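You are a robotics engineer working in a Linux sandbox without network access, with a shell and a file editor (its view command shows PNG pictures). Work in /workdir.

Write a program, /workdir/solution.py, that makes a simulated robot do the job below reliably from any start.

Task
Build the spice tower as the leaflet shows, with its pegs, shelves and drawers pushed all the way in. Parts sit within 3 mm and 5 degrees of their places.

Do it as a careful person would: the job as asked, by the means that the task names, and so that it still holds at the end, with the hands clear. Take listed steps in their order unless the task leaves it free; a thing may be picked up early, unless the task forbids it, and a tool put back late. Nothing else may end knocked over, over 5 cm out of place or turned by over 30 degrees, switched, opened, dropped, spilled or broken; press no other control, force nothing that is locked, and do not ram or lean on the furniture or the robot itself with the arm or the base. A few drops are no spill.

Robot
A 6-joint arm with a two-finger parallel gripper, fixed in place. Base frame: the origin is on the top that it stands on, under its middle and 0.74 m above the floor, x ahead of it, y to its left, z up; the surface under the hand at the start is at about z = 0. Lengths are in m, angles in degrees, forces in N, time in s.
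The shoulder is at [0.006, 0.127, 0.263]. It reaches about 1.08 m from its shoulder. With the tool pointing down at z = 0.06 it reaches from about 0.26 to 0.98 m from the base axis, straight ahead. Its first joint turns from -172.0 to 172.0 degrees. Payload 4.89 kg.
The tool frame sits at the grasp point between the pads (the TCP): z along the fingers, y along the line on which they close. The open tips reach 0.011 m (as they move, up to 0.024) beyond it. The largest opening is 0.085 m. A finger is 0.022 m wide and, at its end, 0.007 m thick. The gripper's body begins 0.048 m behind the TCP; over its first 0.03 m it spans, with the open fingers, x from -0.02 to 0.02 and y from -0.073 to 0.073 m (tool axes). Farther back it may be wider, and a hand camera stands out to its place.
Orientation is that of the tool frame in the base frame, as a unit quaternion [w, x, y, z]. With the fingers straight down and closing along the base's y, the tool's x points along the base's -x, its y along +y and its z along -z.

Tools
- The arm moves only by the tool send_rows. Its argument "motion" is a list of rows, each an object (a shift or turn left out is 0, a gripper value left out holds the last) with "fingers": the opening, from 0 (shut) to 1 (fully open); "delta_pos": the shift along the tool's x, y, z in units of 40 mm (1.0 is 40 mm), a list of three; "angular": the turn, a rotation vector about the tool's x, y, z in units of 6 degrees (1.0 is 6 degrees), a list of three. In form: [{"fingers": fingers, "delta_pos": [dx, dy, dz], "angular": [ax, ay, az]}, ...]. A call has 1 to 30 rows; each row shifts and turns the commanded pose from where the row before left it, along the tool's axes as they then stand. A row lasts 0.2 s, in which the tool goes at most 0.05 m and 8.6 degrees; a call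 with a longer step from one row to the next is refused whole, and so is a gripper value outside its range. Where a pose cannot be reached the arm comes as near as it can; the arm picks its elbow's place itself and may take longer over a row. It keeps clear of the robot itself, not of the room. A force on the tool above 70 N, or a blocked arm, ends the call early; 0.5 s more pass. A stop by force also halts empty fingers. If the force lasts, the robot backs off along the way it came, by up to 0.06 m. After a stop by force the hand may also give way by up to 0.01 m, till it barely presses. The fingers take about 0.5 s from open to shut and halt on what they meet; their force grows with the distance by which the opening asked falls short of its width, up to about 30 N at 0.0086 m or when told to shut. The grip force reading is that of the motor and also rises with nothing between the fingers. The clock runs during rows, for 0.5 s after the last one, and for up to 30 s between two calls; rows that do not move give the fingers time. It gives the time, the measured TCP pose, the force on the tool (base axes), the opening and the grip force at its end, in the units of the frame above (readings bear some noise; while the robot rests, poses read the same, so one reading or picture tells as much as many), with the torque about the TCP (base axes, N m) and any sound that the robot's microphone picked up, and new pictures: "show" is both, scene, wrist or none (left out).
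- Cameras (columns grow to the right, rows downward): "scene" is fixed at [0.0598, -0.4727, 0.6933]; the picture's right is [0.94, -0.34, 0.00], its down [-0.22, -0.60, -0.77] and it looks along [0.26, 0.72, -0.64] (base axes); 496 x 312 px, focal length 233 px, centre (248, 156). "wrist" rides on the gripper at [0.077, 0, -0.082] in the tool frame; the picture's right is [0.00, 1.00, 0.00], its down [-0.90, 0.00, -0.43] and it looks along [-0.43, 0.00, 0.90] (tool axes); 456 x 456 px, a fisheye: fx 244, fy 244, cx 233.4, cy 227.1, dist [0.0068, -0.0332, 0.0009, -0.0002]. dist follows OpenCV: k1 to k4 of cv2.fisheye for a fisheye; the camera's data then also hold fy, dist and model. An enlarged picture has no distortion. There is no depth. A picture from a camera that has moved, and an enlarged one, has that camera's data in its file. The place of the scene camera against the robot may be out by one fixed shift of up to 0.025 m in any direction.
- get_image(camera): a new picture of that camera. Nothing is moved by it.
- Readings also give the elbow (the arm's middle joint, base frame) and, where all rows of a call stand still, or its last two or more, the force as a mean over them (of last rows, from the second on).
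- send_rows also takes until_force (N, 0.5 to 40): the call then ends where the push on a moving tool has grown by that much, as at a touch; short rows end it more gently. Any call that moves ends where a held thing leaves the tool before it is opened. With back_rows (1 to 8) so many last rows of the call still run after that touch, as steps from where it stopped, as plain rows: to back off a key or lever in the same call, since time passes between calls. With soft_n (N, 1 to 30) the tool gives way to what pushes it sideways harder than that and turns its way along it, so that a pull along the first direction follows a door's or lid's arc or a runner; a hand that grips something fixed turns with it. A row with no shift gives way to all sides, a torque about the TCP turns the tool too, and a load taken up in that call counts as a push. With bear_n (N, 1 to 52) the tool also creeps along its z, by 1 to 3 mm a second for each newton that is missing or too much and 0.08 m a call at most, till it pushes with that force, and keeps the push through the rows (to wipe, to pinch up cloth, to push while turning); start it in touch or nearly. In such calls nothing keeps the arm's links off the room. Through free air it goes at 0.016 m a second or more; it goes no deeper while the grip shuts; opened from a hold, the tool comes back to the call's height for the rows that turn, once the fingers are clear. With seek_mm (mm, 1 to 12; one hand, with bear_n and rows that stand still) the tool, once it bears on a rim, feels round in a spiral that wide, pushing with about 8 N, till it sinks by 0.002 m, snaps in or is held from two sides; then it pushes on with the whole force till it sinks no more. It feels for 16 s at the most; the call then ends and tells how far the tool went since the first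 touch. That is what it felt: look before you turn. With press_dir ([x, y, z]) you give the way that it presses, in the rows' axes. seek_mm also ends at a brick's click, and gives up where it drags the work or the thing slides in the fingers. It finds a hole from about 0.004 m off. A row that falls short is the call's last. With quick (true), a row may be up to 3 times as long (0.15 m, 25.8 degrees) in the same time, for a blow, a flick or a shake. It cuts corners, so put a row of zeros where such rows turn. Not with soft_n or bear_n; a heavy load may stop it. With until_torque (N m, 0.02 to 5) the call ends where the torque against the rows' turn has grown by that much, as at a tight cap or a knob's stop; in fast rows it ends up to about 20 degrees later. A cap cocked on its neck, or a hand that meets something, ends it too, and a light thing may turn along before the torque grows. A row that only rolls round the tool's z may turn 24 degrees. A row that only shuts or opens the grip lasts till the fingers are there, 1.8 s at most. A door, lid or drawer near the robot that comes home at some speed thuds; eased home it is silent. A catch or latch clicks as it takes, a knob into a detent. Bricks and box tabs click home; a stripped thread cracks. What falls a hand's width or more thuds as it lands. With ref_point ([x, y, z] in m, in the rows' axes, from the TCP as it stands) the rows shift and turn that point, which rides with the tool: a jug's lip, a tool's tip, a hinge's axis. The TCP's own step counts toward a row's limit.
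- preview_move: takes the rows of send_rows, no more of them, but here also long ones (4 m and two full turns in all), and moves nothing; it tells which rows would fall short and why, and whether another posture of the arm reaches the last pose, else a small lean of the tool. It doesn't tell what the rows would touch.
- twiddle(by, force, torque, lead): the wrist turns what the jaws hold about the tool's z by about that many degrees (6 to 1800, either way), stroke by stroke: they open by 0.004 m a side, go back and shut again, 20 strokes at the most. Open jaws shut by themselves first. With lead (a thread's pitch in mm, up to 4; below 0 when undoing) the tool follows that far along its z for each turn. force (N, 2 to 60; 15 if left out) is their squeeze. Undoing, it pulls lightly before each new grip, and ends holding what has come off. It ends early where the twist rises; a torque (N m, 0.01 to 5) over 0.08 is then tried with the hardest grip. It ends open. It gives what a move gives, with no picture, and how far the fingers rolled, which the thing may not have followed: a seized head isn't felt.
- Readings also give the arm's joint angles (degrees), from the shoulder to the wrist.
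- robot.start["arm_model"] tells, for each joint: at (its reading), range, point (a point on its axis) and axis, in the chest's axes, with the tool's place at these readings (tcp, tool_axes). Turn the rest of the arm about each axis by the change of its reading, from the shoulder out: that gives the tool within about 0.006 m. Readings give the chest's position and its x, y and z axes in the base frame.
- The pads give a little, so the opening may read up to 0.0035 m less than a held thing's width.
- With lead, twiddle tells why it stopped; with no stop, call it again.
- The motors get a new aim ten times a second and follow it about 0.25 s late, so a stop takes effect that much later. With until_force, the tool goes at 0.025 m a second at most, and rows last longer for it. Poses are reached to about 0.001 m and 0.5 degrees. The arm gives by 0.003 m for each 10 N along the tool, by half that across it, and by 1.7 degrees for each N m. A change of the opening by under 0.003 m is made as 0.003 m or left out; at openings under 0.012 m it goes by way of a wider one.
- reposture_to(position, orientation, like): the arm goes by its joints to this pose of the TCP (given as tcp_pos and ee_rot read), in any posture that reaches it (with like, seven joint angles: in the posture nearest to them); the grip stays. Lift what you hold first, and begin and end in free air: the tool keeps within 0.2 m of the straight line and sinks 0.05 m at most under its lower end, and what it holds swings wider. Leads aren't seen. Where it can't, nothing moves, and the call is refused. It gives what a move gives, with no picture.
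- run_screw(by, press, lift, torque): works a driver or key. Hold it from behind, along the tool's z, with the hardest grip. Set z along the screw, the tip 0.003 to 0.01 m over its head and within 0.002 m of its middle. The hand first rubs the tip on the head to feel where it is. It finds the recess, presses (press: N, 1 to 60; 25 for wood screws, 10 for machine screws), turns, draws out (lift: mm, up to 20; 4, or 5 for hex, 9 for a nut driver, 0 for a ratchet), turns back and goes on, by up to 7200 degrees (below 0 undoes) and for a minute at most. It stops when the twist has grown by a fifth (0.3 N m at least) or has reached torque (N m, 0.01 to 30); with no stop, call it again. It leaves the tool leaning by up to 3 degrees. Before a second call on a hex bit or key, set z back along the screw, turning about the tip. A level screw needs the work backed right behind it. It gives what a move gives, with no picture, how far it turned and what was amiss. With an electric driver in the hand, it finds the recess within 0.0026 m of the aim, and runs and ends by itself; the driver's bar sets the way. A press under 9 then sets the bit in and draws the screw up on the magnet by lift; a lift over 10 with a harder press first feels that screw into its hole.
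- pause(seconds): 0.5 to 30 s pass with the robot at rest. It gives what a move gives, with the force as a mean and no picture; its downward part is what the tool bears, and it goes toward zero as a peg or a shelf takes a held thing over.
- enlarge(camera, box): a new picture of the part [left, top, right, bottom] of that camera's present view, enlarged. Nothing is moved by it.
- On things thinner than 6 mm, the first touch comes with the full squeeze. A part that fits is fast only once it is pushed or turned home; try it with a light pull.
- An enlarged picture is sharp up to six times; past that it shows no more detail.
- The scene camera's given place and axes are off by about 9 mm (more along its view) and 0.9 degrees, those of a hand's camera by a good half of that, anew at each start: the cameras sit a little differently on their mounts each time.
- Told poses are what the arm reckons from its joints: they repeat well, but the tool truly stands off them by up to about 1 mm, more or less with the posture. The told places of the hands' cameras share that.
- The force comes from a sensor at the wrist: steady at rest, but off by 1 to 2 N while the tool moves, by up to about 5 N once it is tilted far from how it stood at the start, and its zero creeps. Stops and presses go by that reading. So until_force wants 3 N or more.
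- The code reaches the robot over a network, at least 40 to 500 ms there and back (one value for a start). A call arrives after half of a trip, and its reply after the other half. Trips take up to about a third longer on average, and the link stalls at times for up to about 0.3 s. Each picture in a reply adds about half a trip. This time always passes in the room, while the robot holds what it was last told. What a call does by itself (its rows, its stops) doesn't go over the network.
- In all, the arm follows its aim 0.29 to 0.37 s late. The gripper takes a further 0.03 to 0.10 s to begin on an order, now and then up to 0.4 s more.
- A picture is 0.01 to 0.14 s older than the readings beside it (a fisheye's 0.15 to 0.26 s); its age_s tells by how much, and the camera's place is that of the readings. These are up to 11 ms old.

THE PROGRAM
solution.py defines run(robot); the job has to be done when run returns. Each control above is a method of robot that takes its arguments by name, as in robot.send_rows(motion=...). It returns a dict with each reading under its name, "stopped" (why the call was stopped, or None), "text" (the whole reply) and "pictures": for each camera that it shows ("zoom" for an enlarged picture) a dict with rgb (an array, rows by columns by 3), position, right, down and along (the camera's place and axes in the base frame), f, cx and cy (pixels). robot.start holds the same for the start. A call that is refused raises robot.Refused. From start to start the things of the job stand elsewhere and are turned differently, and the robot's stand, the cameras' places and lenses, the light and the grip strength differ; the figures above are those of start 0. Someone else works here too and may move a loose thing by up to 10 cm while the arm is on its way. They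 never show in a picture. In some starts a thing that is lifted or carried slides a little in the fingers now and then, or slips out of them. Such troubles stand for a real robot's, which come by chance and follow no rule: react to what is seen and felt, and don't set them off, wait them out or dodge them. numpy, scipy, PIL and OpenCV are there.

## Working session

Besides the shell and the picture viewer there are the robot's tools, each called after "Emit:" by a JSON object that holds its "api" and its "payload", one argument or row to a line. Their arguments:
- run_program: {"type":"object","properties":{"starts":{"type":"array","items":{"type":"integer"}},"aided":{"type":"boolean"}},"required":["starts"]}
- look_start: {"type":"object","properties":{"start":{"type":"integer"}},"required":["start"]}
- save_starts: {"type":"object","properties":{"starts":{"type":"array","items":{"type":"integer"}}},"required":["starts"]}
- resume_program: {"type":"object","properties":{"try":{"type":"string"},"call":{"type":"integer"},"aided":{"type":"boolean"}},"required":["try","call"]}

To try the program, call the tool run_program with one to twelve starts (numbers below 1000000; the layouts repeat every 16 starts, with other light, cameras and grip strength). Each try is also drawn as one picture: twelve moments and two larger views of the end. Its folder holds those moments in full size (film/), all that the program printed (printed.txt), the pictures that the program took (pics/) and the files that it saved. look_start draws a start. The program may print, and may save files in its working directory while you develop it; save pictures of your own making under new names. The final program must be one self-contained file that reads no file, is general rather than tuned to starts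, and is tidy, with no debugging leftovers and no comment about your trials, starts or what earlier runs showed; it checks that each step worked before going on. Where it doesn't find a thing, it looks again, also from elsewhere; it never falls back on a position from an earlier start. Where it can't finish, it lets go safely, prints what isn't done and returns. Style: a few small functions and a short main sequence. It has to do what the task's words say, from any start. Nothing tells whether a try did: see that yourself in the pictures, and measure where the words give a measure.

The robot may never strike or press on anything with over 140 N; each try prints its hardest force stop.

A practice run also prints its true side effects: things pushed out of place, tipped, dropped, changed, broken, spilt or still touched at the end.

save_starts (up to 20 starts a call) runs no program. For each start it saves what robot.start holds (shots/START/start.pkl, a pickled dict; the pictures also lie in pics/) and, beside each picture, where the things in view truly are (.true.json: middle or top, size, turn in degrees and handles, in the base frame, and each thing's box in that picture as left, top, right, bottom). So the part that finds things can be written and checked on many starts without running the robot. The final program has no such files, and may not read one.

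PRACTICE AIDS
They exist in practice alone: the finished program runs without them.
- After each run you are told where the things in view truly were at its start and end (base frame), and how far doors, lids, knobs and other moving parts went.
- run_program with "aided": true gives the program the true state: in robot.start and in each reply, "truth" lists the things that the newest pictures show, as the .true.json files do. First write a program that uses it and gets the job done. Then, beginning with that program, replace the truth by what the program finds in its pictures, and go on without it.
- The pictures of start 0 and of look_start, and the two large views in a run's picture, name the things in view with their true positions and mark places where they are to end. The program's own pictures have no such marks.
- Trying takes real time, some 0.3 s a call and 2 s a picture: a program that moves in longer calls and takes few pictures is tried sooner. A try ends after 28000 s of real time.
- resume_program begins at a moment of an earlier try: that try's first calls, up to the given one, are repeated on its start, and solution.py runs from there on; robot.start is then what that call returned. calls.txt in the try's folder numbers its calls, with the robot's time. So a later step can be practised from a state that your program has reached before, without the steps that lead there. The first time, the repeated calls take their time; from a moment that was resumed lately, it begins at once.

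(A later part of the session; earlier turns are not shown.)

```bash
cd /workdir && cat runs/017_start4/log.txt | cut -c1-200
```

```text
[7 p2 t15]  pads [(0.48, 0.97), (0.5, 0.97), (0.5, 0.97)] [ 1.5  2.5 -7.  -0.2 -0.   0. ]
[7 p2 t15]  discover base [0.71] err[-1.3 -1.2 -3.2] tilt 0.4/0
[13 p5 t34]  discover leaflet [0.74] (no truth)
[13 p5 t34]  discover panel board [0.43] (no truth)
[13 p5 t34]  discover drawer board [0.69] (no truth)
[21 p9 t52]  calib 4 0.92 [ 1.6  2.4 -7.2 -0.2 -0.1  0.1] err[-0.4  0.2 -0.8] tilt 0.0/0
[29 p13 t71]  spot side True [0.63] [ 210. -441.   49.] err[-0.3  0.  -0.7] tilt 90.1/90
[33 p15 t82]  spot side True [0.74] [ 210. -388.   50.] err[ 0.2 -0.2 -1.4] tilt 90.0/90
[37 p17 t93]  spot top True [0.66] [ 147. -582.   27.] err[-0.2  0.2 -1.8] tilt 0.7/0
[41 p19 t108]  spot peg True [0.81] [ 326. -558.   11.] err[-0.7 -0.2 -1.6] tilt 1.9/0
[45 p21 t122]  spot peg True [0.71] [ 234. -516.   13.] err[ 0.2 -0.3 -3. ] tilt 1.4/0
[53 p25 t139]  spot shelf True [0.67] [ 768. -367.   23.] err[-0.2  0.6 -0.8] tilt 1.1/0
[57 p27 t148]  spot shelf False [0.38] [ 658. -373.   24.] 
[61 p29 t154]  spot shelf True [0.72] [ 620. -376.   23.] err[-0.1  0.5 -0.5] tilt 0.7/0
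[65 p31 t162]  spot green drawer True [0.62] [ 719. -502.   28.] err[-0.2  1.1 -1.8] tilt 0.2/0
[69 p33 t172]  spot yellow drawer True [0.57] [ 853. -473.   33.] err[-0.7 -0.1 -2.1] tilt 6.8/7
[73 p35 t181]  spot blue drawer False [0.49] [ 634. -513.   26.] 
[77 p37 t188]  spot blue drawer False [0.06] [ 718. -442.   24.] 
[85 p41 t203]  spot blue drawer False [0.47] [ 633. -510.   28.] 
[89 p43 t210]  spot blue drawer False [0.14] [ 637. -577.   19.] 
[97 p47 t225]  spot blue drawer False [0.49] [ 631. -511.   28.] 
[101 p49 t232]  spot blue drawer False [0.15] [ 626. -573.   26.] 
[109 p53 t249]  spot blue drawer False [0.08] [  -3. -249.   37.] 
[113 p55 t258]  spot blue drawer False [] [ 395. -289.   36.] 
[113 p55 t258] ## Setback: the blue drawer is nowhere to be seen.
[121 p59 t273]  spot shelf True [0.6] [ 768. -366.   25.] err[-0.1  0.1 -1.1] tilt 0.5/0
[125 p61 t280]  spot shelf False [0.29] [ 658. -373.   25.] 
[129 p63 t287]  spot shelf False [0.22] [ 837. -630.    8.] 
[133 p65 t293]  spot shelf False [0.23] [ 917. -632.    6.] 
[137 p67 t301]  spot shelf False [0.01] [ 718. -443.    0.] 
[145 p71 t315]  spot shelf True [0.55] [ 662. -373.   24.] err[0.2 0.  0.1] tilt 3.6/0
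[149 p73 t324]  spot green drawer True [0.6] [ 721. -505.   28.] err[-0.2  1.3 -1.7] tilt 0.2/0
[153 p75 t334]  spot yellow drawer False [0.49] [ 884. -483.   27.] 
[157 p77 t340]  spot yellow drawer True [0.62] [ 864. -469.   34.] err[-0.7 -0.7 -1.9] tilt 7.1/7
[161 p79 t350]  spot blue drawer True [0.68] [ 633. -509.   29.] err[-0.1  1.3 -1.7] tilt 0.1/0
[165 p81 t357]  spot base True [0.7] [ 461. -468.   12.] err[-0.4  0.2 -1.6] tilt 0.7/0
[170 p83 t369]  front 129.75 [130.0]
[170 p83 t369] STEP 0 side cpu 92.33
[170 p83 t369] take side 0
[173 p84 t378]  confirm side [(0.49, 0.26)] [-0.1 -0.2 -0.3 -0.   0.2  0.1] err[-0.6 -0.1 -0.5] tilt 90.2/90
[175 p84 t383]  ease -0.75 off [ 0.1  0.1  0.4 -0.   0.   0. ] F [ 0.3 -0.3 -0.3]
[176 p85 t383]  confirm side [(0.41, 0.22)] [-0.4 -0.2  0.  -0.1  0.   0. ] err[-0.6  0.2 -0.5] tilt 90.3/90
[179 p86 t386]  hold [(0.42, 0.21), (0.42, 0.21)] [-0.3  0.   0.2 -0.1  0.4  0.1] err[-1.   0.1 -1.1] tilt 90.4/90
[179 p86 t386] insert
[181 p87 t393]  hold [(0.46, 0.21), (0.47, 0.21)] [-0.8  0.   0.1 -0.1  0.5 -0.1] err[-0.4 -0.7 -1. ] tilt 0.3/0
[182 p88 t393]  tower [(0.43, 0.52), (0.43, 0.52)] [-0.2 -0.1 -0.5  0.   0.   0. ] err[-0.1  0.1 -0.5] tilt 0.0/0
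[184 p89 t396]  hold [(0.42, 0.21), (0.42, 0.21)] [-0.9  0.   0.  -0.1  0.5 -0.1] err[-1.2 -0.9 -0.6] tilt 0.2/0
[185 p90 t396]  tower [(0.49, 0.46), (0.49, 0.46)] [-0.1  0.4  0.1  0.  -0.   0.2] err[-0.3 -0.2 -0.4] tilt 0.0/0
[191 p90 t407]  ease 0.15 off [-0.1 -0.1 -0.  -0.1 -0.   0. ] F [-0.3 -0.3  0.3] [ 0.1 -0.7 -0.4] [ 0.4 -0.4  0.3] [ 0.1 -0.3  0.1] [-0.1  0.3 -0.2]
[193 p90 t410]  done w 22.00
[197 p92 t417]  tower [(0.39, 0.36), (0.4, 0.36)] [-0.1 -0.8 -0.1 -0.   0.1 -0. ] err[ 0.4  0.2 -0.5] tilt 0.1/0
[197 p92 t417]  tower [(0.47, 0.31), (0.48, 0.31)] [-0.   0.9 -0.   0.1 -0.1 -0. ] err[-0.3 -0.4 -0.5] tilt 0.0/0
[197 p92 t417]  inspect side [(0.5, 0.27), (0.53, 0.32)] [-0.   0.2 -0.9  0.   0.2  0. ] err[-0.3 -0.5 -1.8] tilt 0.2/0
[197 p92 t417] STEP 1 side cpu 96.62
[197 p92 t417] take side 0
[201 p93 t429]  confirm side [(0.5, 0.27)] [-0.8 -0.1 -0.8  0.   0.2  0.1] err[-0.5  0.3 -1.2] tilt 90.0/90
[203 p93 t434]  ease -0.12 off [-0.1  0.3  0.1 -0.1  0.1 -0.1] F [ 0.2  0.  -0.2]
[204 p94 t434]  confirm side [(0.43, 0.22)] [-0.1 -0.7 -0.3 -0.4 -0.1  0.1] err[-0.8  0.4 -1.1] tilt 90.4/90
[207 p95 t437]  hold [(0.45, 0.21), (0.45, 0.21)] [-0.1  0.   0.2 -0.   0.4  0.2] err[-0.8  0.1 -1.1] tilt 90.4/90
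[207 p95 t437] insert
[209 p96 t443]  hold [(0.48, 0.21), (0.48, 0.21)] [-0.2  0.1  0.4 -0.   0.5  0. ] err[ 0.7  0.8 -0.4] tilt 0.2/0
[210 p97 t443]  tower [(0.47, 0.49), (0.46, 0.49)] [-0.1 -0.5  0.4  0.   0.1 -0.1] err[ 0.2 -0.1 -0.1] tilt 0.1/0
[212 p98 t446]  hold [(0.49, 0.21), (0.5, 0.21)] [-0.3  0.1  0.6 -0.1  0.5  0. ] err[ 0.6  0.6 -0.8] tilt 0.2/0
[213 p99 t446]  tower [(0.43, 0.45), (0.43, 0.45)] [ 0.  -0.6 -0.3 -0.  -0.  -0.1] err[ 0.6  0.3 -0.4] tilt 0.1/0
[219 p99 t458]  ease 0.33 off [-0.2  0.2 -0.1 -0.   0.1 -0.2] F [ 0.5 -0.2  0.2] [ 0.9  0.2 -0.8] [ 0.1 -0.2 -0.4] [ 0.4 -0.1 -0.4] [0.2 0.6 0. ]
[221 p99 t461]  done w 22.00
[225 p101 t468]  tower [(0.47, 0.39), (0.46, 0.39)] [ 0.5  1.2 -0.3  0.1 -0.1  0.3] err[-0.6 -0.1 -0.8] tilt 0.1/0
[225 p101 t468]  tower [(0.47, 0.25), (0.47, 0.25)] [ 0.2 -0.7  0.1 -0.2 -0.1  0. ] err[-0.2  0.5 -0.6] tilt 0.1/0
[225 p101 t468]  inspect side [(0.49, 0.28), (0.55, 0.32)] [-0.  -0.1 -0.2 -0.   0.1 -0.1] err[-0.4  0.5 -1.2] tilt 0.1/0
[225 p101 t468] STEP 2 top cpu 101.17
[225 p101 t468] take top 0
[228 p102 t474]  confirm top [(0.39, 0.56)] [-0.3  0.1  0.3 -0.2  0.1 -0.1] err[-0.1  0.5 -1.4] tilt 0.5/0
[230 p102 t479]  ease -0.16 off [-0.  -0.2  0.1 -0.   0.2  0.1] F [-0.   0.  -0.3]
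[231 p103 t479]  confirm top [(0.37, 0.52)] [ 0.2  0.   0.3 -0.1  0.3 -0. ] err[-0.   0.1 -1.2] tilt 0.3/0
[234 p104 t482]  hold [(0.39, 0.47), (0.39, 0.47)] [-0.3 -0.1 -0.3  0.1 -0.3  0.2] err[-0.5 -0.9 -1.9] tilt 0.4/0
[234 p104 t482] insert
[236 p105 t489]  hold [(0.4, 0.47), (0.4, 0.47)] [-0.5 -0.1 -0.5  0.1 -0.1 -0.1] err[-0.5  0.2 -0.9] tilt 0.2/0
[237 p106 t489]  tower [(0.39, 0.11), (0.39, 0.11)] [-0.5  0.3  0.6  0.1  0.1 -0. ] err[-0.1 -0.1 -0.1] tilt 0.0/0
[239 p107 t492]  hold [(0.39, 0.47), (0.39, 0.46)] [-0.6  0.  -0.5  0.1 -0.1 -0.2] err[ 0.   0.8 -1.5] tilt 0.4/0
[240 p108 t492]  tower [(0.4, 0.12), (0.4, 0.12)] [-0.2  0.1 -0.1  0.  -0.  -0. ] err[-0.1 -0.2 -0.2] tilt 0.0/0
[248 p108 t509]  ease 0.41 off [-0.1  0.1 -0.2 -0.  -0.2 -0.1] F [-0.  -0.1 -0. ] [ 0.2 -0.2 -0.1] [-0.1 -0.2 -0. ] [ 0.1 -0.1  0.2] [0.2 0.1 0. ] [-0.2 -0.1  0.4] [-0.3  0.1  0.1]
[250 p108 t512]  done w 42.40
[254 p110 t518]  tower [(0.37, 0.27), (0.37, 0.27)] [ 0.2 -0.4 -0.6 -0.  -0.1 -0.1] err[ 0.1  0.2 -0.8] tilt 0.1/0
[254 p110 t518]  tower [(0.42, 0.3), (0.42, 0.3)] [-0.3  0.6  0.2  0.1  0.1 -0. ] err[-0.2 -0.4 -0.6] tilt 0.1/0
[254 p110 t518]  inspect top [(0.4, 0.5), (0.41, 0.44)] [-0.2  0.4 -1.2 -0.4 -0.  -0.2] err[-0.3 -0.8 -1.8] tilt 0.3/0
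[254 p110 t518] STEP 3 peg cpu 106.40
[254 p110 t518] take peg 0
[257 p111 t527]  confirm peg [(0.4, 0.5)] [ 0.4 -0.4  0.   0.   0.   0.1] err[-0.6  0.3 -1.6] tilt 1.9/0
[259 p111 t532]  ease -0.05 off [ 0.  -0.3  0.   0.1 -0.1  0.1] F [ 0.2  0.5 -0.1]
[260 p112 t532]  confirm peg [(0.26, 0.47)] [ 0.5  0.4  0.1 -0.   0.1 -0.3] err[-1.2  0.6 -1.5] tilt 2.0/0
[263 p113 t534]  hold [(0.31, 0.27), (0.32, 0.33)] [-0.2  0.1 -0.3 -0.  -0.2 -0.1] err[-0.2  1.  -1.8] tilt 1.7/0
[263 p113 t534] insert
[265 p114 t539]  hold [(0.26, 0.28), (0.26, 0.27)] [-0.4  0.1 -0.5 -0.  -0.2 -0.1] err[-0.8  1.  -1.6] tilt 0.3/2
[266 p115 t539]  tower [(0.37, 0.12), (0.37, 0.12)] [ 0.  -0.6  0.3 -0.1 -0.   0.1] err[ 0.2 -0.  -0.4] tilt 0.0/0
[268 p116 t542]  hold [(0.26, 0.36), (0.22, 0.27)] [-0.5  0.2 -0.4 -0.  -0.1 -0.1] err[-1.2  0.3 -0.9] tilt 0.2/2
[269 p117 t542]  tower [(0.37, 0.16), (0.38, 0.16)] [ 0.6  0.6 -0.4  0.   0.  -0. ] err[-0.6  0.1 -0.8] tilt 0.0/0
[275 p117 t554]  ease 0.30 off [ 0.2 -0.1 -0.  -0.   0.   0.1] F [0.2 0.1 0. ] [ 0.6  0.1 -0.5] [ 0.3  0.5 -0.2] [0.3 0.7 0.2] [ 2.4  0.4 -1.2]
[277 p117 t557]  done w 25.60
[281 p119 t564]  tower [(0.4, 0.3), (0.4, 0.3)] [-0.1 -0.6 -0.2 -0.1 -0.  -0. ] err[-0.2  0.4 -1. ] tilt 0.0/0
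[281 p119 t564]  tower [(0.38, 0.29), (0.38, 0.29)] [-0.4  0.1 -0.2  0.   0.  -0. ] err[ 0.1 -0.  -1.3] tilt 0.0/0
[281 p119 t564]  inspect peg [(0.42, 0.48), (0.37, 0.59)] [-8.6 -0.5 -0.2  0.1 -0.1 -0.1] err[ 0.2 -0.2 -1.2] tilt 0.1/0
[281 p119 t564] pinch_home
[287 p119 t577]  ease 0.46 off [-0.1 -0.4 -0.3 -0.  -0.1 -0. ] F [-0.1 -0.3 -0.3] [-0.   0.2 -0. ] [-0.1  0.4 -0.1]
[290 p119 t586]  done w 79.70
[294 p121 t594]  tower [(0.39, 0.26), (0.39, 0.26)] [ 0.6 -0.4  0.9  0.1  0.   0.1] err[ 0.   0.7 -0.4] tilt 0.0/0
[294 p121 t594]  tower [(0.36, 0.33), (0.36, 0.33)] [-0.6  0.5 -0.6  0.   0.  -0.1] err[ 0.  -0.1 -1. ] tilt 0.1/0
[294 p121 t594]  inspect peg [(0.44, 0.46), (0.44, 0.49)] [-4.5  0.2  0.  -0.   0.1 -0.1] err[ 0.2 -0.4 -0.6] tilt 0.1/0
[294 p121 t594] pinch_home
[301 p121 t613]  ease 0.35 off [-0.   0.1 -0.2  0.  -0.   0.1] F [-0.1  0.  -0. ] [-0.   0.   0.1] [-0.1  0.3 -0. ]
[304 p121 t622]  done w 76.00
[308 p123 t629]  tower [(0.38, 0.29), (0.38, 0.29)] [-0.2  0.5  0.1  0.1 -0.1  0.2] err[-0.2 -0.5 -0.9] tilt 0.1/0
[308 p123 t629]  tower [(0.39, 0.3), (0.39, 0.3)] [-0.2  0.4 -0.2  0.   0.1  0.2] err[-0.4 -0.9 -1. ] tilt 0.1/0
[308 p123 t629]  inspect peg [(0.45, 0.4), (0.31, 0.5)] [-0.8  0.2 -0.1  0.   0.   0.2] err[-0.2 -0.1 -0.9] tilt 0.2/0
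[308 p123 t629] STEP 4 peg cpu 114.44
[308 p123 t629] take peg 3
[311 p124 t636]  confirm peg [(0.37, 0.6)] [ 0.4 -0.5 -0.   0.   0.   0.3] err[-0.4 -0.  -2.9] tilt 1.4/0
[313 p124 t640]  ease -0.19 off [-0.1 -0.   0.1 -0.1 -0.1  0. ] F [-0.  -0.1 -0.1]
[314 p125 t640]  confirm peg [(0.31, 0.62)] [-0.5  0.3  0.1 -0.   0.  -0. ] err[ 0.2 -0.2 -2.9] tilt 1.4/0
[317 p126 t643]  hold [(0.41, 0.57), (0.43, 0.54)] [-0.3 -0.1 -0.2  0.  -0.  -0.2] err[ 0.   0.5 -3.3] tilt 1.3/0
[317 p126 t643] insert
[320 p127 t654]  hold [(0.36, 0.58), (0.36, 0.58)] [-0.3 -0.1 -0.3  0.   0.  -0.2] err[-0.3  0.1 -2.8] tilt 0.1/1
[321 p128 t654]  tower [(0.48, 0.19), (0.48, 0.19)] [-0.1 -0.9  1.1 -0.1 -0.  -0.1] err[ 0.3 -0.5  0.1] tilt 0.0/0
[323 p129 t657]  hold [(0.3, 0.57), (0.35, 0.56)] [ 0.5 -0.1 -0.2  0.  -1.7 -0.1] err[ 0.4 -0.  -3.3] tilt 1.7/1
[324 p130 t657]  tower [(0.51, 0.12), (0.51, 0.12)] [-0.3 -0.2 -0.6 -0.   0.  -0. ] err[ 0.7 -0.5 -0.6] tilt 0.0/0
[330 p130 t669]  ease 0.11 off [-0.1 -0.1 -0.  -0.1 -0.1  0. ] F [-0.1  0.1  0.2] [-0.  -0.   0.1] [-1.   0.2  0.5] [-1.1  0.1  1.2] [-1.4 -0.2  1.1]
[332 p130 t672]  done w 25.60
[336 p132 t680]  tower [(0.37, 0.26), (0.36, 0.26)] [-0.2 -0.4 -0.4 -0.   0.  -0.1] err[ 1.1 -0.4 -0.9] tilt 0.0/0
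[336 p132 t680]  tower [(0.38, 0.31), (0.38, 0.31)] [ 1.4  0.4 -0.   0.  -0.2 -0.1] err[-0.1  0.3 -0.9] tilt 0.2/0
[336 p132 t680]  inspect peg [(0.46, 0.51), (0.44, 0.54)] [-13.7  -0.    0.1  -0.2  -0.3  -0.1] err[ 0.1  0.4 -0.5] tilt 0.3/0
[336 p132 t680] pinch_home
[342 p132 t696]  ease -0.36 off [ 0.2  0.1  0.2  0.   0.  -0.2] F [-0.1 -0.6  0.4] [ 0.1 -0.1  0.2] [-0.  -0.   0.6]
[345 p132 t705]  done w 84.80
[349 p134 t712]  tower [(0.42, 0.32), (0.42, 0.32)] [ 2.5  0.5  0.5 -0.   0.   0.1] err[-1.1 -0.1 -0.5] tilt 0.1/0
[349 p134 t712]  tower [(0.4, 0.23), (0.4, 0.23)] [-0.2  0.3 -0.3 -0.  -0.2  0. ] err[-1.2 -0.4 -0.8] tilt 0.3/0
[349 p134 t712]  inspect peg [(0.38, 0.54), (0.49, 0.36)] [-0.9 -0.3 -0.2  0.1 -0.2 -0.1] err[ 0.1 -0.8 -0.4] tilt 0.2/0
[349 p134 t712] STEP 5 shelf cpu 120.18
[349 p134 t712] take shelf 1
[352 p135 t717]  confirm shelf [(0.43, 0.61)] [-0.2  1.1  0.5 -0.1 -0.  -0. ] err[-0.3  1.2 -0.6] tilt 0.4/0
[354 p135 t722]  ease -0.48 off [0.1 0.  0.3 0.3 0.  0.1] F [ 0.2 -0.2 -0.3]
[355 p136 t722]  confirm shelf [(0.28, 0.52)] [ 0.1 -0.4 -0.  -0.1 -0.1 -0.1] err[-0.2  0.9 -0.6] tilt 0.3/0
[358 p137 t725]  hold [(0.5, 0.47), (0.5, 0.47)] [ 0.2  0.1 -0.2 -0.  -0.6 -0.2] err[-0.2  0.1 -0.6] tilt 0.8/1
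[358 p137 t725] insert
[361 p138 t736]  hold [(0.48, 0.47), (0.48, 0.47)] [ 0.3  0.1 -0.4 -0.  -0.6 -0.3] err[-0.9 -0.5 -0.7] tilt 0.5/1
[362 p139 t736]  tower [(0.27, 0.11), (0.27, 0.11)] [-1.   0.   0.4 -0.   0.3  0.1] err[-0.6 -1.1 -0.4] tilt 0.0/0
[364 p140 t739]  hold [(0.46, 0.47), (0.46, 0.47)] [ 0.6  0.  -0.4 -0.  -0.6 -0.4] err[-0.6 -0.6 -0.6] tilt 0.2/0
[365 p141 t739]  tower [(0.33, 0.11), (0.33, 0.11)] [-0.1 -0.3 -0.1  0.   0.1 -0. ] err[-0.4 -1.  -0.5] tilt 0.0/0
[374 p141 t758]  ease 0.06 off [-0.   0.4 -0.2  0.1 -0.   0.1] F [-0.3 -0.   0.1] [0.2 0.1 0.4] [-0.1 -0.2  0.5] [-0.2  0.2 -0.1] [-0.4 -0.  -0.2] [-0.  -0.1  0.1] [-0.3  0.   0.3] [-0.2 -0.1  0.2]
[376 p141 t761]  done w 80.40
[376 p141 t761] push_home
[379 p142 t764]  tower [(0.31, 0.14), (0.31, 0.14)] [ 0.2 -0.1 -0.3  0.  -0.1  0.1] err[-0.4 -0.8 -0.8] tilt 0.1/0
[385 p142 t777]  ease 0.66 off [ 0.2  0.2 -0.4  0.1 -0.1 -0. ] F [ 0.5  0.1 -0.4] [-0.1  0.6  0.3] [0.3 0.3 0.2] [ 0.2  0.1 -0.1] [ 2.5 -0.1 -1.8]
[386 p142 t779]  done w 26.00
[390 p144 t784]  tower [(0.45, 0.24), (0.45, 0.24)] [-0.1 -0.3  0.7 -0.   0.  -0.1] err[-0.1 -0.7 -0.1] tilt 0.1/0
[390 p144 t784]  tower [(0.43, 0.25), (0.43, 0.26)] [ 0.3  0.  -0.1 -0.1  0.  -0.2] err[-0.3 -0.4 -0.2] tilt 0.1/0
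[390 p144 t784]  inspect shelf [(0.54, 0.37), (0.38, 0.24)] [-0.3 -0.2 -0.2  0.1 -0.3 -0. ] err[0.7 0.5 0.2] tilt 0.3/0
[390 p144 t784] STEP 6 shelf cpu 123.85
[390 p144 t784] take shelf 1
[394 p145 t797]  confirm shelf [(0.26, 0.61)] [-0.3  0.2 -0.1 -0.  -0.1  0.4] err[-0.1  0.2  0. ] tilt 3.5/0
[396 p145 t802]  ease -0.30 off [ 0.   0.1  0.2 -0.   0.   0.1] F [ 0.4  0.  -0.5]
[397 p146 t802]  confirm shelf [(0.3, 0.48)] [ 0.4  0.5  0.1 -0.  -0.1  0.2] err[0.3 0.7 0.1] tilt 3.5/0
[400 p147 t805]  hold [(0.19, 0.49), (0.27, 0.49)] [ 0.1 -0.  -0.9  0.3  0.2 -2.9] err[-2.  -0.1  0.1] tilt 2.3/1
[400 p147 t805] insert
[403 p148 t815]  hold [(0.29, 0.49), (0.31, 0.49)] [ 0.2 -0.  -0.9  0.4  0.1 -2.9] err[ 1.2 -1.2  0.5] tilt 0.1/2
[404 p149 t815]  tower [(0.38, 0.16), (0.38, 0.16)] [-0.4  0.2 -0.1  0.1  0.   0.3] err[-0.2 -0.8 -0.3] tilt 0.0/0
[406 p150 t818]  hold [(0.31, 0.49), (0.35, 0.49)] [ 0.2 -0.1 -0.9  0.4  0.1 -2.9] err[ 1.1 -1.3  0.2] tilt 0.1/2
[407 p151 t818]  tower [(0.38, 0.17), (0.38, 0.17)] [ 0.1 -0.1 -0.1  0.  -0.   0.1] err[-0.2 -0.7 -0.4] tilt 0.0/0
[410 p151 t824]  ease 63.50 off [ 0.1  0.1 -0.1 -0.   0.  -0.1] F [ 0.  -0.   0.1] [ 1.4 -0.3 -0.7]
[412 p152 t827]  hold [(0.31, 0.49), (0.35, 0.49)] [ 0.3 -0.2 -1.   0.5  0.1 -2.8] err[ 1.5 -1.1  0.5] tilt 0.1/2
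[413 p153 t827]  tower [(0.37, 0.16), (0.38, 0.16)] [ 0.1  0.3 -0.4 -0.   0.   0. ] err[-0.6 -0.8 -0.8] tilt 0.0/0
[415 p154 t830]  hold [(0.32, 0.49), (0.36, 0.49)] [ 0.3 -0.2 -1.   0.5  0.1 -2.9] err[ 1.5 -1.3  0.1] tilt 0.2/2
< truncated lines 172-213 >
[480 p176 t938] take shelf 1
[483 p177 t940]  confirm shelf [(0.15, 0.61)] [-0.  0.  0.  0.  0.  0.] err[-1.8 -2.9  1.8] tilt 3.0/0
[483 p177 t940] ## Setback: the shelf is not where it was.
[483 p177 t940] STEP 6 shelf cpu 136.04
[487 p179 t947]  spot shelf False [0.39] [ 658. -374.   26.] 
[495 p183 t961]  spot shelf False [0.41] [ 659. -371.   24.] 
[504 p187 t983]  spot shelf True [0.54] [ 660. -371.   24.] err[-0.6 -0.3 -0.8] tilt 0.2/0
[504 p187 t983] take shelf 1
[507 p188 t990]  confirm shelf [(0.51, 0.61)] [ 0.3  0.2  0.1  0.1 -0.  -0.1] err[-0.3 -0.1 -0.7] tilt 0.3/0
[509 p188 t995]  ease 0.03 off [ 0.   0.2 -0.   0.1  0.2  0.1] F [-0.4 -0.2 -0.2]
[510 p189 t995]  confirm shelf [(0.41, 0.47)] [-0.   0.2  0.1 -0.2 -0.1  0. ] err[-0.4  0.1 -0.5] tilt 0.2/0
[513 p190 t999]  hold [(0.48, 0.47), (0.48, 0.47)] [-0.5 -0.1 -0.4  0.  -0.3  0.3] err[ 0.2 -0.4  0.3] tilt 0.4/1
[513 p190 t999] insert
[516 p191 t1009]  hold [(0.5, 0.47), (0.5, 0.47)] [-0.4 -0.  -0.3 -0.1 -0.5  0.3] err[ 0.1  0.2 -0.4] tilt 0.2/0
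[517 p192 t1009]  tower [(0.39, 0.16), (0.39, 0.16)] [-0.5 -0.2  0.3  0.  -0.   0. ] err[ 0.6 -1.1 -1. ] tilt 0.1/0
[519 p193 t1012]  hold [(0.49, 0.47), (0.49, 0.47)] [-0.4 -0.  -0.3 -0.1 -0.5  0.4] err[-0.4 -0.5 -0.7] tilt 0.2/0
[520 p194 t1012]  tower [(0.36, 0.17), (0.36, 0.17)] [ 0.1  0.5  0.   0.   0.  -0. ] err[ 0.1 -1.2 -0.9] tilt 0.0/0
[530 p194 t1034]  ease -0.66 off [-0.4  0.1  0.1  0.  -0.2 -0.2] F [ 0.4 -0.4  0.3] [-0.4 -0.4 -0.1] [-0.4 -0.1 -0.4] [-0.4 -0.8 -0.3] [-0.3  0.  -0.3] [-0.6 -0.5 -0.4] [-0.1 -0.1 -0.5] [ 0.2 -0.3  0.
[532 p194 t1037]  done w 80.40
[532 p194 t1037] push_home
[535 p195 t1040]  tower [(0.32, 0.22), (0.32, 0.22)] [ 0.3 -0.6  0.2  0.1  0.  -0.1] err[ 0.4 -0.7 -0.7] tilt 0.0/0
[540 p195 t1050]  ease 0.85 off [ 0.3 -0.1 -0.5  0.   0.1  0. ] F [-0.3 -0.   0.1] [-0.3 -0.4 -0.5] [-0.5 -0.3 -0.1] [ 0.9 -0.2 -2.9]
[541 p195 t1053]  done w 26.50
[545 p197 t1058]  tower [(0.43, 0.29), (0.43, 0.29)] [ 0.3 -0.8 -0.2 -0.1 -0.1 -0. ] err[ 0.8  0.1 -0.9] tilt 0.1/0
[545 p197 t1058]  tower [(0.4, 0.33), (0.4, 0.33)] [-0.1  0.5  0.4 -0.1  0.1 -0.1] err[ 0.5 -0.3 -0.4] tilt 0.2/0
[545 p197 t1058]  inspect shelf [(0.41, 0.37), (0.41, 0.24)] [-0.4 -0.1 -0.3  0.  -0.5 -0.2] err[ 0.3  0.2 -0.1] tilt 0.6/0
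[545 p197 t1058] STEP 7 green drawer cpu 146.88
[545 p197 t1058] take green drawer 2
[549 p198 t1071]  confirm green drawer [(0.0, 0.53)] [ 0.  0.  0.  0.  0. -0.] err[-65.2 -12.7  -1.7] tilt 0.2/0
[549 p198 t1071] ## Setback: the green drawer is not where it was.
[549 p198 t1071] STEP 7 green drawer cpu 148.00
[553 p200 t1078]  spot green drawer False [0.14] [ 721. -506.   30.] 
[561 p204 t1096]  spot green drawer True [0.67] [ 785. -492.   28.] err[-0.   1.4 -1.7] tilt 0.2/0
[561 p204 t1096] take green drawer 2
[564 p205 t1104]  confirm green drawer [(0.36, 0.54)] [-0.6 -0.1  0.4  0.2  0.1  0.1] err[-0.6  1.3 -1.3] tilt 0.2/0
[566 p205 t1109]  ease 0.53 off [ 0.2  0.  -0.3 -0.1  0.1  0. ] F [ 0.  -0.4 -0.2]
[567 p206 t1109]  confirm green drawer [(0.31, 0.51)] [ 0.1  0.   0.1  0.   0.  -0.1] err[-0.5  1.3 -1.2] tilt 0.2/0
[570 p207 t1112]  hold [(0.27, 0.48), (0.29, 0.48)] [-0.1  0.   0.4  0.  -0.2  0.1] err[-0.7  0.4 -0.5] tilt 0.6/0
[570 p207 t1112] lay_down
[573 p208 t1126]  hold [(0.28, 0.48), (0.29, 0.48)] [-0.1  0.   0.5  0.1 -0.2  0.1] err[-0.6  0.5 -1. ] tilt 0.3/0
[577 p208 t1133]  ease -0.02 off [ 0.1  0.2  0.   0.1 -0.1  0. ] F [0.3 0.1 0.1] [-0.   0.2 -0.2] [ 0.1  0.1 -0.5]
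[579 p208 t1136]  done w 76.90
[583 p210 t1143]  spot green drawer True [0.66] [ 265. -535.   31.] err[-0.4  0.3 -1.8] tilt 0.4/0
[583 p210 t1143] take green drawer 0
[586 p211 t1149]  confirm green drawer [(0.42, 0.4)] [-0.3  0.7  0.4 -0.2 -0.   0.1] err[-1.   0.8 -1.4] tilt 0.1/0
[588 p211 t1154]  ease 0.33 off [ 0.   0.  -0.2 -0.1  0.1 -0.2] F [0.1 0.  0.4]
[589 p212 t1154]  confirm green drawer [(0.38, 0.33)] [ 0.4  0.3  0.5 -0.3  0.  -0.1] err[-0.9  1.4 -0.9] tilt 0.2/0
[592 p213 t1157]  hold [(0.36, 0.3), (0.38, 0.3)] [-0.8 -0.1 -0.1  0.1  0.2  0.4] err[-1.1  1.4 -0.1] tilt 0.2/0
[592 p213 t1157] insert
[594 p214 t1165]  hold [(0.35, 0.31), (0.38, 0.31)] [-1.  -0.1  0.2  0.2  0.1  0.4] err[-1.4 -1.6 -0.9] tilt 0.2/0
[595 p215 t1165]  tower [(0.24, 0.08), (0.24, 0.08)] [-0.4  0.4  0.1  0.2  0.   0.1] err[ 0.5 -0.9 -0.4] tilt 0.0/0
[597 p216 t1168]  hold [(0.35, 0.3), (0.34, 0.31)] [-1.2 -0.1  0.4  0.2  0.1  0.4] err[-2.4 -1.9 -0.2] tilt 0.2/0
[598 p217 t1168]  tower [(0.29, 0.07), (0.3, 0.07)] [-0.1  0.4  0.1  0.   0.   0.2] err[ 0.3 -1.2 -0.3] tilt 0.0/0
[608 p217 t1190]  ease -0.40 off [-0.2  0.3  0.1 -0.   0.   0.3] F [ 0.2 -0.2  0.1] [ 0.5 -0.4 -0.1] [ 0.6  0.  -0. ] [ 0.1 -0.2  0.3] [ 0.5 -0.1 -0.2] [0.4 0.3 0.3] [ 0.5 -0.2  0.2] [0.2 0.1 0.2] [ 0
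[610 p217 t1193]  done w 76.90
[610 p217 t1193] push_home
[613 p218 t1196]  tower [(0.4, 0.05), (0.38, 0.05)] [ 0.1 -0.5 -1.  -0.   0.  -0. ] err[ 0.6 -0.7 -1.3] tilt 0.0/0
[617 p218 t1205]  ease 0.94 off [ 0.4  0.2 -0.3 -0.2  0.1  0.1] F [-0.1  0.  -0.1] [ 0.  -0.6 -0.5] [ 2.4  0.1 -1.7]
[618 p218 t1207]  done w 26.00
[622 p220 t1212]  tower [(0.46, 0.14), (0.46, 0.14)] [-0.   0.4  0.5  0.  -0.  -0.2] err[ 0.3 -1.  -0.8] tilt 0.0/0
[622 p220 t1212]  tower [(0.43, 0.14), (0.44, 0.14)] [ 0.4 -0.3 -0.1 -0.1  0.  -0.1] err[ 0.2 -0.5 -0.9] tilt 0.1/0
[622 p220 t1212]  inspect green drawer [(0.39, 0.17), (0.29, 0.19)] [-0.7  0.1 -0.3  0.6 -0.5 -0. ] err[-0.8 -0.5  0.2] tilt 0.8/0
[622 p220 t1212] STEP 8 yellow drawer cpu 162.83
[622 p220 t1212] take yellow drawer 22
[625 p221 t1218]  confirm yellow drawer [(0.41, 0.58)] [ 0.6  0.3  0.5 -0.2 -0.   0.3] err[-1.8 -0.  -1.3] tilt 7.0/7
[627 p221 t1222]  ease 0.19 off [ 0.   0.1 -0.1 -0.1  0.2 -0.2] F [-0.1 -0.2  0.1]
[628 p222 t1222]  confirm yellow drawer [(0.37, 0.56)] [-0.1 -0.1  0.4 -0.2 -0.  -0.1] err[-1.8 -0.2 -0.9] tilt 6.8/7
[631 p223 t1226]  hold [(0.36, 0.54), (0.36, 0.54)] [0.1 0.  0.2 0.  0.3 0.1] err[-1.2  0.6 -0.2] tilt 6.4/7
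[631 p223 t1226] lay_down
[633 p224 t1233]  hold [(0.39, 0.54), (0.39, 0.54)] [ 0.   0.   0.3 -0.   0.3  0.1] err[-0.9  0.8 -0.7] tilt 0.2/0
[637 p224 t1240]  ease 0.32 off [-0.2  0.4 -0.3  0.   0.1 -0. ] F [ 0.1  0.1 -0.1] [ 0.1  0.1 -0.3] [ 0.2  0.4 -1.5]
[639 p224 t1244]  done w 64.80
[643 p226 t1251]  spot yellow drawer False [0.42] [ 264. -535.   31.] 
[651 p230 t1266]  spot yellow drawer True [0.52] [ 265. -535.   30.] err[-0.3  1.5 -1.8] tilt 0.3/0
[651 p230 t1266] take yellow drawer 0
[655 p231 t1279]  confirm yellow drawer [(0.41, 0.4)] [-0.3  1.   0.7  0.1  0.1 -0.1] err[-1.   2.2 -1.2] tilt 0.2/0
[657 p231 t1284]  ease -0.33 off [ 0.1 -0.   0.2 -0.   0.2 -0. ] F [-0.4  0.3 -0.1]
[658 p232 t1284]  confirm yellow drawer [(0.35, 0.33)] [-0.1  0.1  0.4 -0.3  0.1 -0. ] err[-1.1  2.3 -0.8] tilt 0.2/0
[661 p233 t1287]  hold [(0.35, 0.3), (0.35, 0.3)] [-0.8  0.1 -0.5  0.   0.1  0. ] err[-1.2  1.6  0. ] tilt 0.1/0
[661 p233 t1287] insert
[663 p234 t1294]  hold [(0.35, 0.3), (0.35, 0.3)] [-1.   0.1 -0.3 -0.   0.   0. ] err[-2.5 -1.2 -0.5] tilt 0.4/0
[664 p235 t1294]  tower [(0.26, 0.13), (0.26, 0.13)] [-0.1  0.2  0.2  0.  -0.   0.2] err[ 0.1 -0.7 -0.7] tilt 0.0/0
[666 p236 t1298]  hold [(0.35, 0.3), (0.35, 0.3)] [-1.   0.1 -0.2 -0.   0.   0. ] err[-1.8 -1.5 -1. ] tilt 0.3/0
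[667 p237 t1298]  tower [(0.31, 0.12), (0.31, 0.12)] [-0.4 -0.1 -0.3 -0.   0.   0.1] err[ 0.4 -0.9 -1. ] tilt 0.0/0
[677 p237 t1319]  ease -0.02 off [-0.1 -0.1 -0.1  0.1 -0.  -0. ] F [ 0.1  0.4 -0.1] [-0.2  0.2 -0. ] [0.1 0.4 0.4] [0.3 0.3 0.2] [0.4 0.1 0.1] [ 0.4 -0.1  0.2] [0.4 0.1 0.2] [ 0.4  0.4 -0. ] [0.2 0.2 
[679 p237 t1322]  done w 76.90
[679 p237 t1322] push_home
[682 p238 t1325]  tower [(0.37, 0.1), (0.37, 0.1)] [ 0.   0.3  0.1  0.  -0.   0. ] err[ 0.2 -1.1 -0.9] tilt 0.0/0
[686 p238 t1334]  ease 1.03 off [ 0.5  0.  -0.3  0.1  0.1  0.1] F [ 0.1 -0.4 -0.1] [ 0.1 -0.2 -0.1] [ 2.5 -0.3 -2.8]
[687 p238 t1337]  done w 26.00
[691 p240 t1342]  tower [(0.43, 0.2), (0.42, 0.2)] [ 0.2 -0.9  0.1 -0.1 -0.  -0.3] err[ 0.7  0.7 -0.8] tilt 0.1/0
[691 p240 t1342]  tower [(0.42, 0.21), (0.42, 0.21)] [-0.5  0.   1.  -0.   0.  -0. ] err[1.  0.2 0.2] tilt 0.1/0
[691 p240 t1342]  inspect yellow drawer [(0.45, 0.17), (0.34, 0.21)] [-0.3 -0.5 -0.2  0.7 -0.1  0.2] err[-0.  -1.   1.5] tilt 0.6/0
[691 p240 t1342] STEP 9 blue drawer cpu 174.42
[691 p240 t1342] take blue drawer 1
[695 p241 t1354]  confirm blue drawer [(0.45, 0.47)] [ 0.3  0.5  0.3 -0.3 -0.  -0.1] err[ 0.1  1.9 -1.4] tilt 0.2/0
[697 p241 t1360]  ease -0.07 off [ 0.1 -0.2  0.  -0.1 -0.   0. ] F [0.2 0.2 0.6]
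[698 p242 t1360]  confirm blue drawer [(0.35, 0.38)] [-0.1  0.2  0.2  0.1 -0.   0. ] err[-0.   2.1 -1.2] tilt 0.1/0
[701 p243 t1363]  hold [(0.27, 0.35), (0.36, 0.34)] [-0.9 -0.  -0.1 -0.2  0.1 -0.3] err[ 0.   2.  -1.2] tilt 0.3/0
[701 p243 t1363] insert
[704 p244 t1373]  hold [(0.37, 0.35), (0.38, 0.35)] [-0.7 -0.1  0.2 -0.1 -0.2 -0.3] err[-1.4 -2.1 -0.9] tilt 0.4/0
[705 p245 t1373]  tower [(0.29, 0.19), (0.29, 0.19)] [ 0.3  0.2 -0.2  0.1 -0.   0.1] err[0.7 0.4 0. ] tilt 0.0/0
[707 p246 t1376]  hold [(0.36, 0.35), (0.36, 0.35)] [-0.7 -0.1  0.2 -0.1 -0.2 -0.4] err[-1.4 -1.8 -0.9] tilt 0.3/0
[708 p247 t1376]  tower [(0.31, 0.18), (0.31, 0.18)] [-0.  -0.1  0.  -0.1  0.  -0.1] err[0.8 0.4 0.1] tilt 0.0/0
[718 p247 t1398]  ease 0.19 off [ 0.   0.1 -0.2  0.1  0.1  0.2] F [0.1 0.3 0.2] [-0.1  0.6 -0.2] [-0.5  0.1  0.1] [-0.2  0.2 -0.6] [-0.6 -0.1 -0.3] [-0.2  0.3 -0.2] [-0.4  0.4 -0.4] [-0.3  0.3 -0.1] [
[720 p247 t1401]  done w 76.90
[720 p247 t1401] push_home
[723 p248 t1404]  tower [(0.37, 0.14), (0.37, 0.14)] [ 0.   0.4 -1.2  0.1 -0.   0.1] err[ 0.5  0.2 -1.1] tilt 0.0/0
[727 p248 t1414]  ease 0.69 off [ 0.3  0.1 -0.2 -0.1 -0.2  0. ] F [ 0.4 -0.2 -0.2] [ 0.1  0.  -0.7] [ 1.6  0.3 -0.3]
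[728 p248 t1416]  done w 26.00
[732 p250 t1421]  tower [(0.44, 0.25), (0.44, 0.25)] [-0.1 -0.5  0.5 -0.1  0.   0.1] err[ 0.9  0.4 -0.6] tilt 0.0/0
[732 p250 t1421]  tower [(0.38, 0.27), (0.38, 0.27)] [ 0.2  0.3  0.1 -0.1 -0.  -0.2] err[ 0.6  0.3 -0.5] tilt 0.1/0
[732 p250 t1421]  inspect blue drawer [(0.4, 0.13), (0.35, 0.15)] [-0.7 -0.2 -0.2  0.5 -0.7 -0.6] err[-0.4 -0.8  0.8] tilt 0.8/0
[732 p250 t1421] STEP 3 peg cpu 179.54
[736 p252 t1430]  tower [(0.38, 0.25), (0.39, 0.25)] [ 0.3  0.8 -0.3  0.2  0.   0.3] err[-0.2  0.1 -0.8] tilt 0.0/0
[736 p252 t1430]  tower [(0.38, 0.22), (0.38, 0.22)] [-0.7 -0.4 -0.1 -0.1  0.1  0. ] err[ 0.6 -0.2 -0.9] tilt 0.1/0
[736 p252 t1430]  inspect peg [(0.5, 0.46), (0.42, 0.59)] [-6.6  0.2 -0.3  0.2  0.  -0.3] err[-0.1 -0.1 -0.8] tilt 0.2/0
[736 p252 t1430] pinch_home
[742 p252 t1443]  ease 0.67 off [-0.1 -0.2 -0.4 -0.2  0.2 -0. ] F [-0.2 -0.3  0.5] [ 0.  -0.2  0.7] [ 0.2 -0.2  0.3]
[745 p252 t1452]  done w 78.00
[749 p254 t1460]  tower [(0.42, 0.21), (0.41, 0.21)] [ 0.6 -0.5  0.5  0.1 -0.1 -0. ] err[ 0.6  0.6 -0.4] tilt 0.0/0
[749 p254 t1460]  tower [(0.38, 0.26), (0.38, 0.26)] [-0.   0.1 -0.5 -0.  -0.  -0.2] err[ 0.5  0.5 -0.9] tilt 0.0/0
[749 p254 t1460]  inspect peg [(0.49, 0.44), (0.38, 0.51)] [-2.   0.3  0.  -0.1  0.3 -0.4] err[ 0.   0.8 -0.6] tilt 0.2/0
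[749 p254 t1460] pinch_home
[756 p254 t1479]  ease -0.24 off [-0.  -0.1  0.1 -0.2 -0.1 -0.2] F [ 0.1 -0.2  0.1] [-0.  -0.3 -0. ] [ 0.1 -0.3 -0.2]
[759 p254 t1488]  done w 72.80
[763 p256 t1494]  tower [(0.39, 0.27), (0.39, 0.27)] [-0.1  1.1 -0.2  0.1  0.   0.3] err[-0.3 -0.3 -1.1] tilt 0.1/0
[763 p256 t1494]  tower [(0.39, 0.29), (0.39, 0.29)] [ 0.3 -0.8  0.  -0.2 -0.   0.1] err[ 0.1  0.4 -1. ] tilt 0.1/0
[763 p256 t1494]  inspect peg [(0.45, 0.44), (0.32, 0.49)] [-1.2  0.4 -0.2 -0.1  0.1  0.1] err[-0.8  0.3 -1. ] tilt 0.2/0
[763 p256 t1494] STEP 4 peg cpu 184.75
[767 p258 t1502]  tower [(0.39, 0.24), (0.39, 0.24)] [ 0.4  0.1  0.5  0.  -0.2 -0.1] err[-0.2  0.5 -0.6] tilt 0.3/0
[767 p258 t1502]  tower [(0.43, 0.31), (0.43, 0.31)] [ 0.2  0.4  0.   0.1  0.1 -0.2] err[-0.6  0.4 -0.6] tilt 0.1/0
[767 p258 t1502]  inspect peg [(0.44, 0.37), (0.31, 0.53)] [-1.9 -0.1 -0.2 -0.  -0.2 -0.3] err[-0.  -0.6 -0.4] tilt 0.1/0
[767 p258 t1502] pinch_home
[773 p258 t1515]  ease -0.10 off [ 0.4 -0.1  0.1 -0.   0.  -0. ] F [0.1 0.1 0. ] [-0.   0.4 -0.3] [ 0.3  0.3 -0.3]
[776 p258 t1524]  done w 73.20
[780 p260 t1530]  tower [(0.42, 0.31), (0.42, 0.31)] [-0.1  0.2  0.   0.1  0.1  0. ] err[-0.7  0.3 -0.6] tilt 0.1/0
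[780 p260 t1530]  tower [(0.4, 0.23), (0.39, 0.23)] [ 0.3 -0.3 -0.2 -0.1 -0.2  0.2] err[-0.7  0.6 -0.7] tilt 0.2/0
[780 p260 t1530]  inspect peg [(0.37, 0.55), (0.48, 0.36)] [-0.6 -0.2 -0.1  0.  -0.1 -0.1] err[-0.1 -0.8 -0.4] tilt 0.1/0
[780 p260 t1530] STEP 5 shelf cpu 188.31
[785 p262 t1544]  tower [(0.42, 0.18), (0.42, 0.18)] [-1.3 -1.   0.2 -0.1  0.2  0. ] err[ 0.9  0.3 -0.6] tilt 0.0/0
[785 p262 t1544]  tower [(0.41, 0.17), (0.41, 0.16)] [ 0.2  0.7 -0.1  0.  -0.  -0. ] err[ 0.2 -0.  -0.7] tilt 0.0/0
[785 p262 t1544]  inspect shelf [(0.43, 0.12), (0.13, 0.24)] [-0.5 -2.8 -0.3  0.3 -0.1 -0.4] err[ 2.4  1.5 -0.4] tilt 0.2/0
[785 p262 t1544] push_home
[788 p263 t1549]  tower [(0.42, 0.06), (0.38, 0.06)] [-0.   0.5 -0.   0.   0.   0. ] err[-0.2 -0.4 -0.7] tilt 0.0/0
[791 p263 t1556]  ease 1.62 off [-0.  0.  0. -0.  0. -0.] F [-0.  -0.3 -0.2] [ 3.5 -0.2 -2.5]
[792 p263 t1558]  done w 26.50
[792 p263 t1558]  inspect shelf [] [ 0.  -0.1  0.  -0.   0.   0. ] err[-0.3 -0.1 -0.2] tilt 0.0/0
[792 p263 t1558] STEP 6 shelf cpu 190.33
[796 p265 t1563]  tower [(0.42, 0.28), (0.42, 0.28)] [-0.2 -0.8 -0.1  0.   0.1 -0. ] err[ 0.6 -0.  -0.8] tilt 0.1/0
[796 p265 t1563]  tower [(0.43, 0.29), (0.43, 0.29)] [ 0.7 -0.5  0.6 -0.1 -0.1 -0.1] err[ 0.5  0.8 -0.2] tilt 0.1/0
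[796 p265 t1563]  inspect shelf [(0.4, 0.14), (0.43, 0.22)] [-0.4 -0.5 -0.1 -0.3 -0.2 -0.4] err[0.7 0.7 0.2] tilt 0.5/0
[796 p265 t1563] STEP 7 green drawer cpu 191.70
[800 p267 t1570]  tower [(0.41, 0.11), (0.41, 0.11)] [-0.4  0.1 -0.2  0.1  0.  -0.3] err[ 0.7  0.5 -0.4] tilt 0.0/0
[800 p267 t1570]  tower [(0.44, 0.09), (0.44, 0.09)] [ 0.6  0.2 -0.7 -0.  -0.   0. ] err[ 0.1  0.7 -1.1] tilt 0.0/0
[800 p267 t1570]  inspect green drawer [(0.32, 0.19), (0.4, 0.17)] [-0.8 -0.9 -0.2  0.3 -0.4  0.4] err[-0.2  0.2  0.1] tilt 0.4/0
[800 p267 t1570] STEP 8 yellow drawer cpu 192.93
[804 p269 t1576]  tower [(0.44, 0.16), (0.43, 0.16)] [-0.1 -0.3  0.3 -0.   0.   0. ] err[ 0.5  0.8 -0.7] tilt 0.1/0
[804 p269 t1576]  tower [(0.41, 0.19), (0.4, 0.19)] [-0.3 -0.3  1.3  0.   0.  -0.1] err[0.9 0.8 0.6] tilt 0.1/0
[804 p269 t1576]  inspect yellow drawer [(0.44, 0.17), (0.3, 0.17)] [-0.7  0.1 -0.2  1.  -0.3  0. ] err[-0.1 -0.1  1.8] tilt 1.0/0
[804 p269 t1576] STEP 9 blue drawer cpu 194.26
[808 p271 t1582]  tower [(0.37, 0.27), (0.38, 0.27)] [ 0.4  0.5 -0.7  0.  -0.   0. ] err[ 0.2  0.7 -0.1] tilt 0.1/0
[808 p271 t1582]  tower [(0.44, 0.24), (0.44, 0.24)] [-0.4 -0.1 -0.4  0.   0.   0.1] err[ 0.6  0.5 -0.5] tilt 0.0/0
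[808 p271 t1582]  inspect blue drawer [(0.35, 0.13), (0.4, 0.14)] [-0.5 -0.2 -0.2  0.6 -0.6 -0.2] err[-0.3 -0.3  0.7] tilt 0.8/0
[808 p271 t1582] ## The tower is built.
[809 p271 t1585] END cpu 195.77
```

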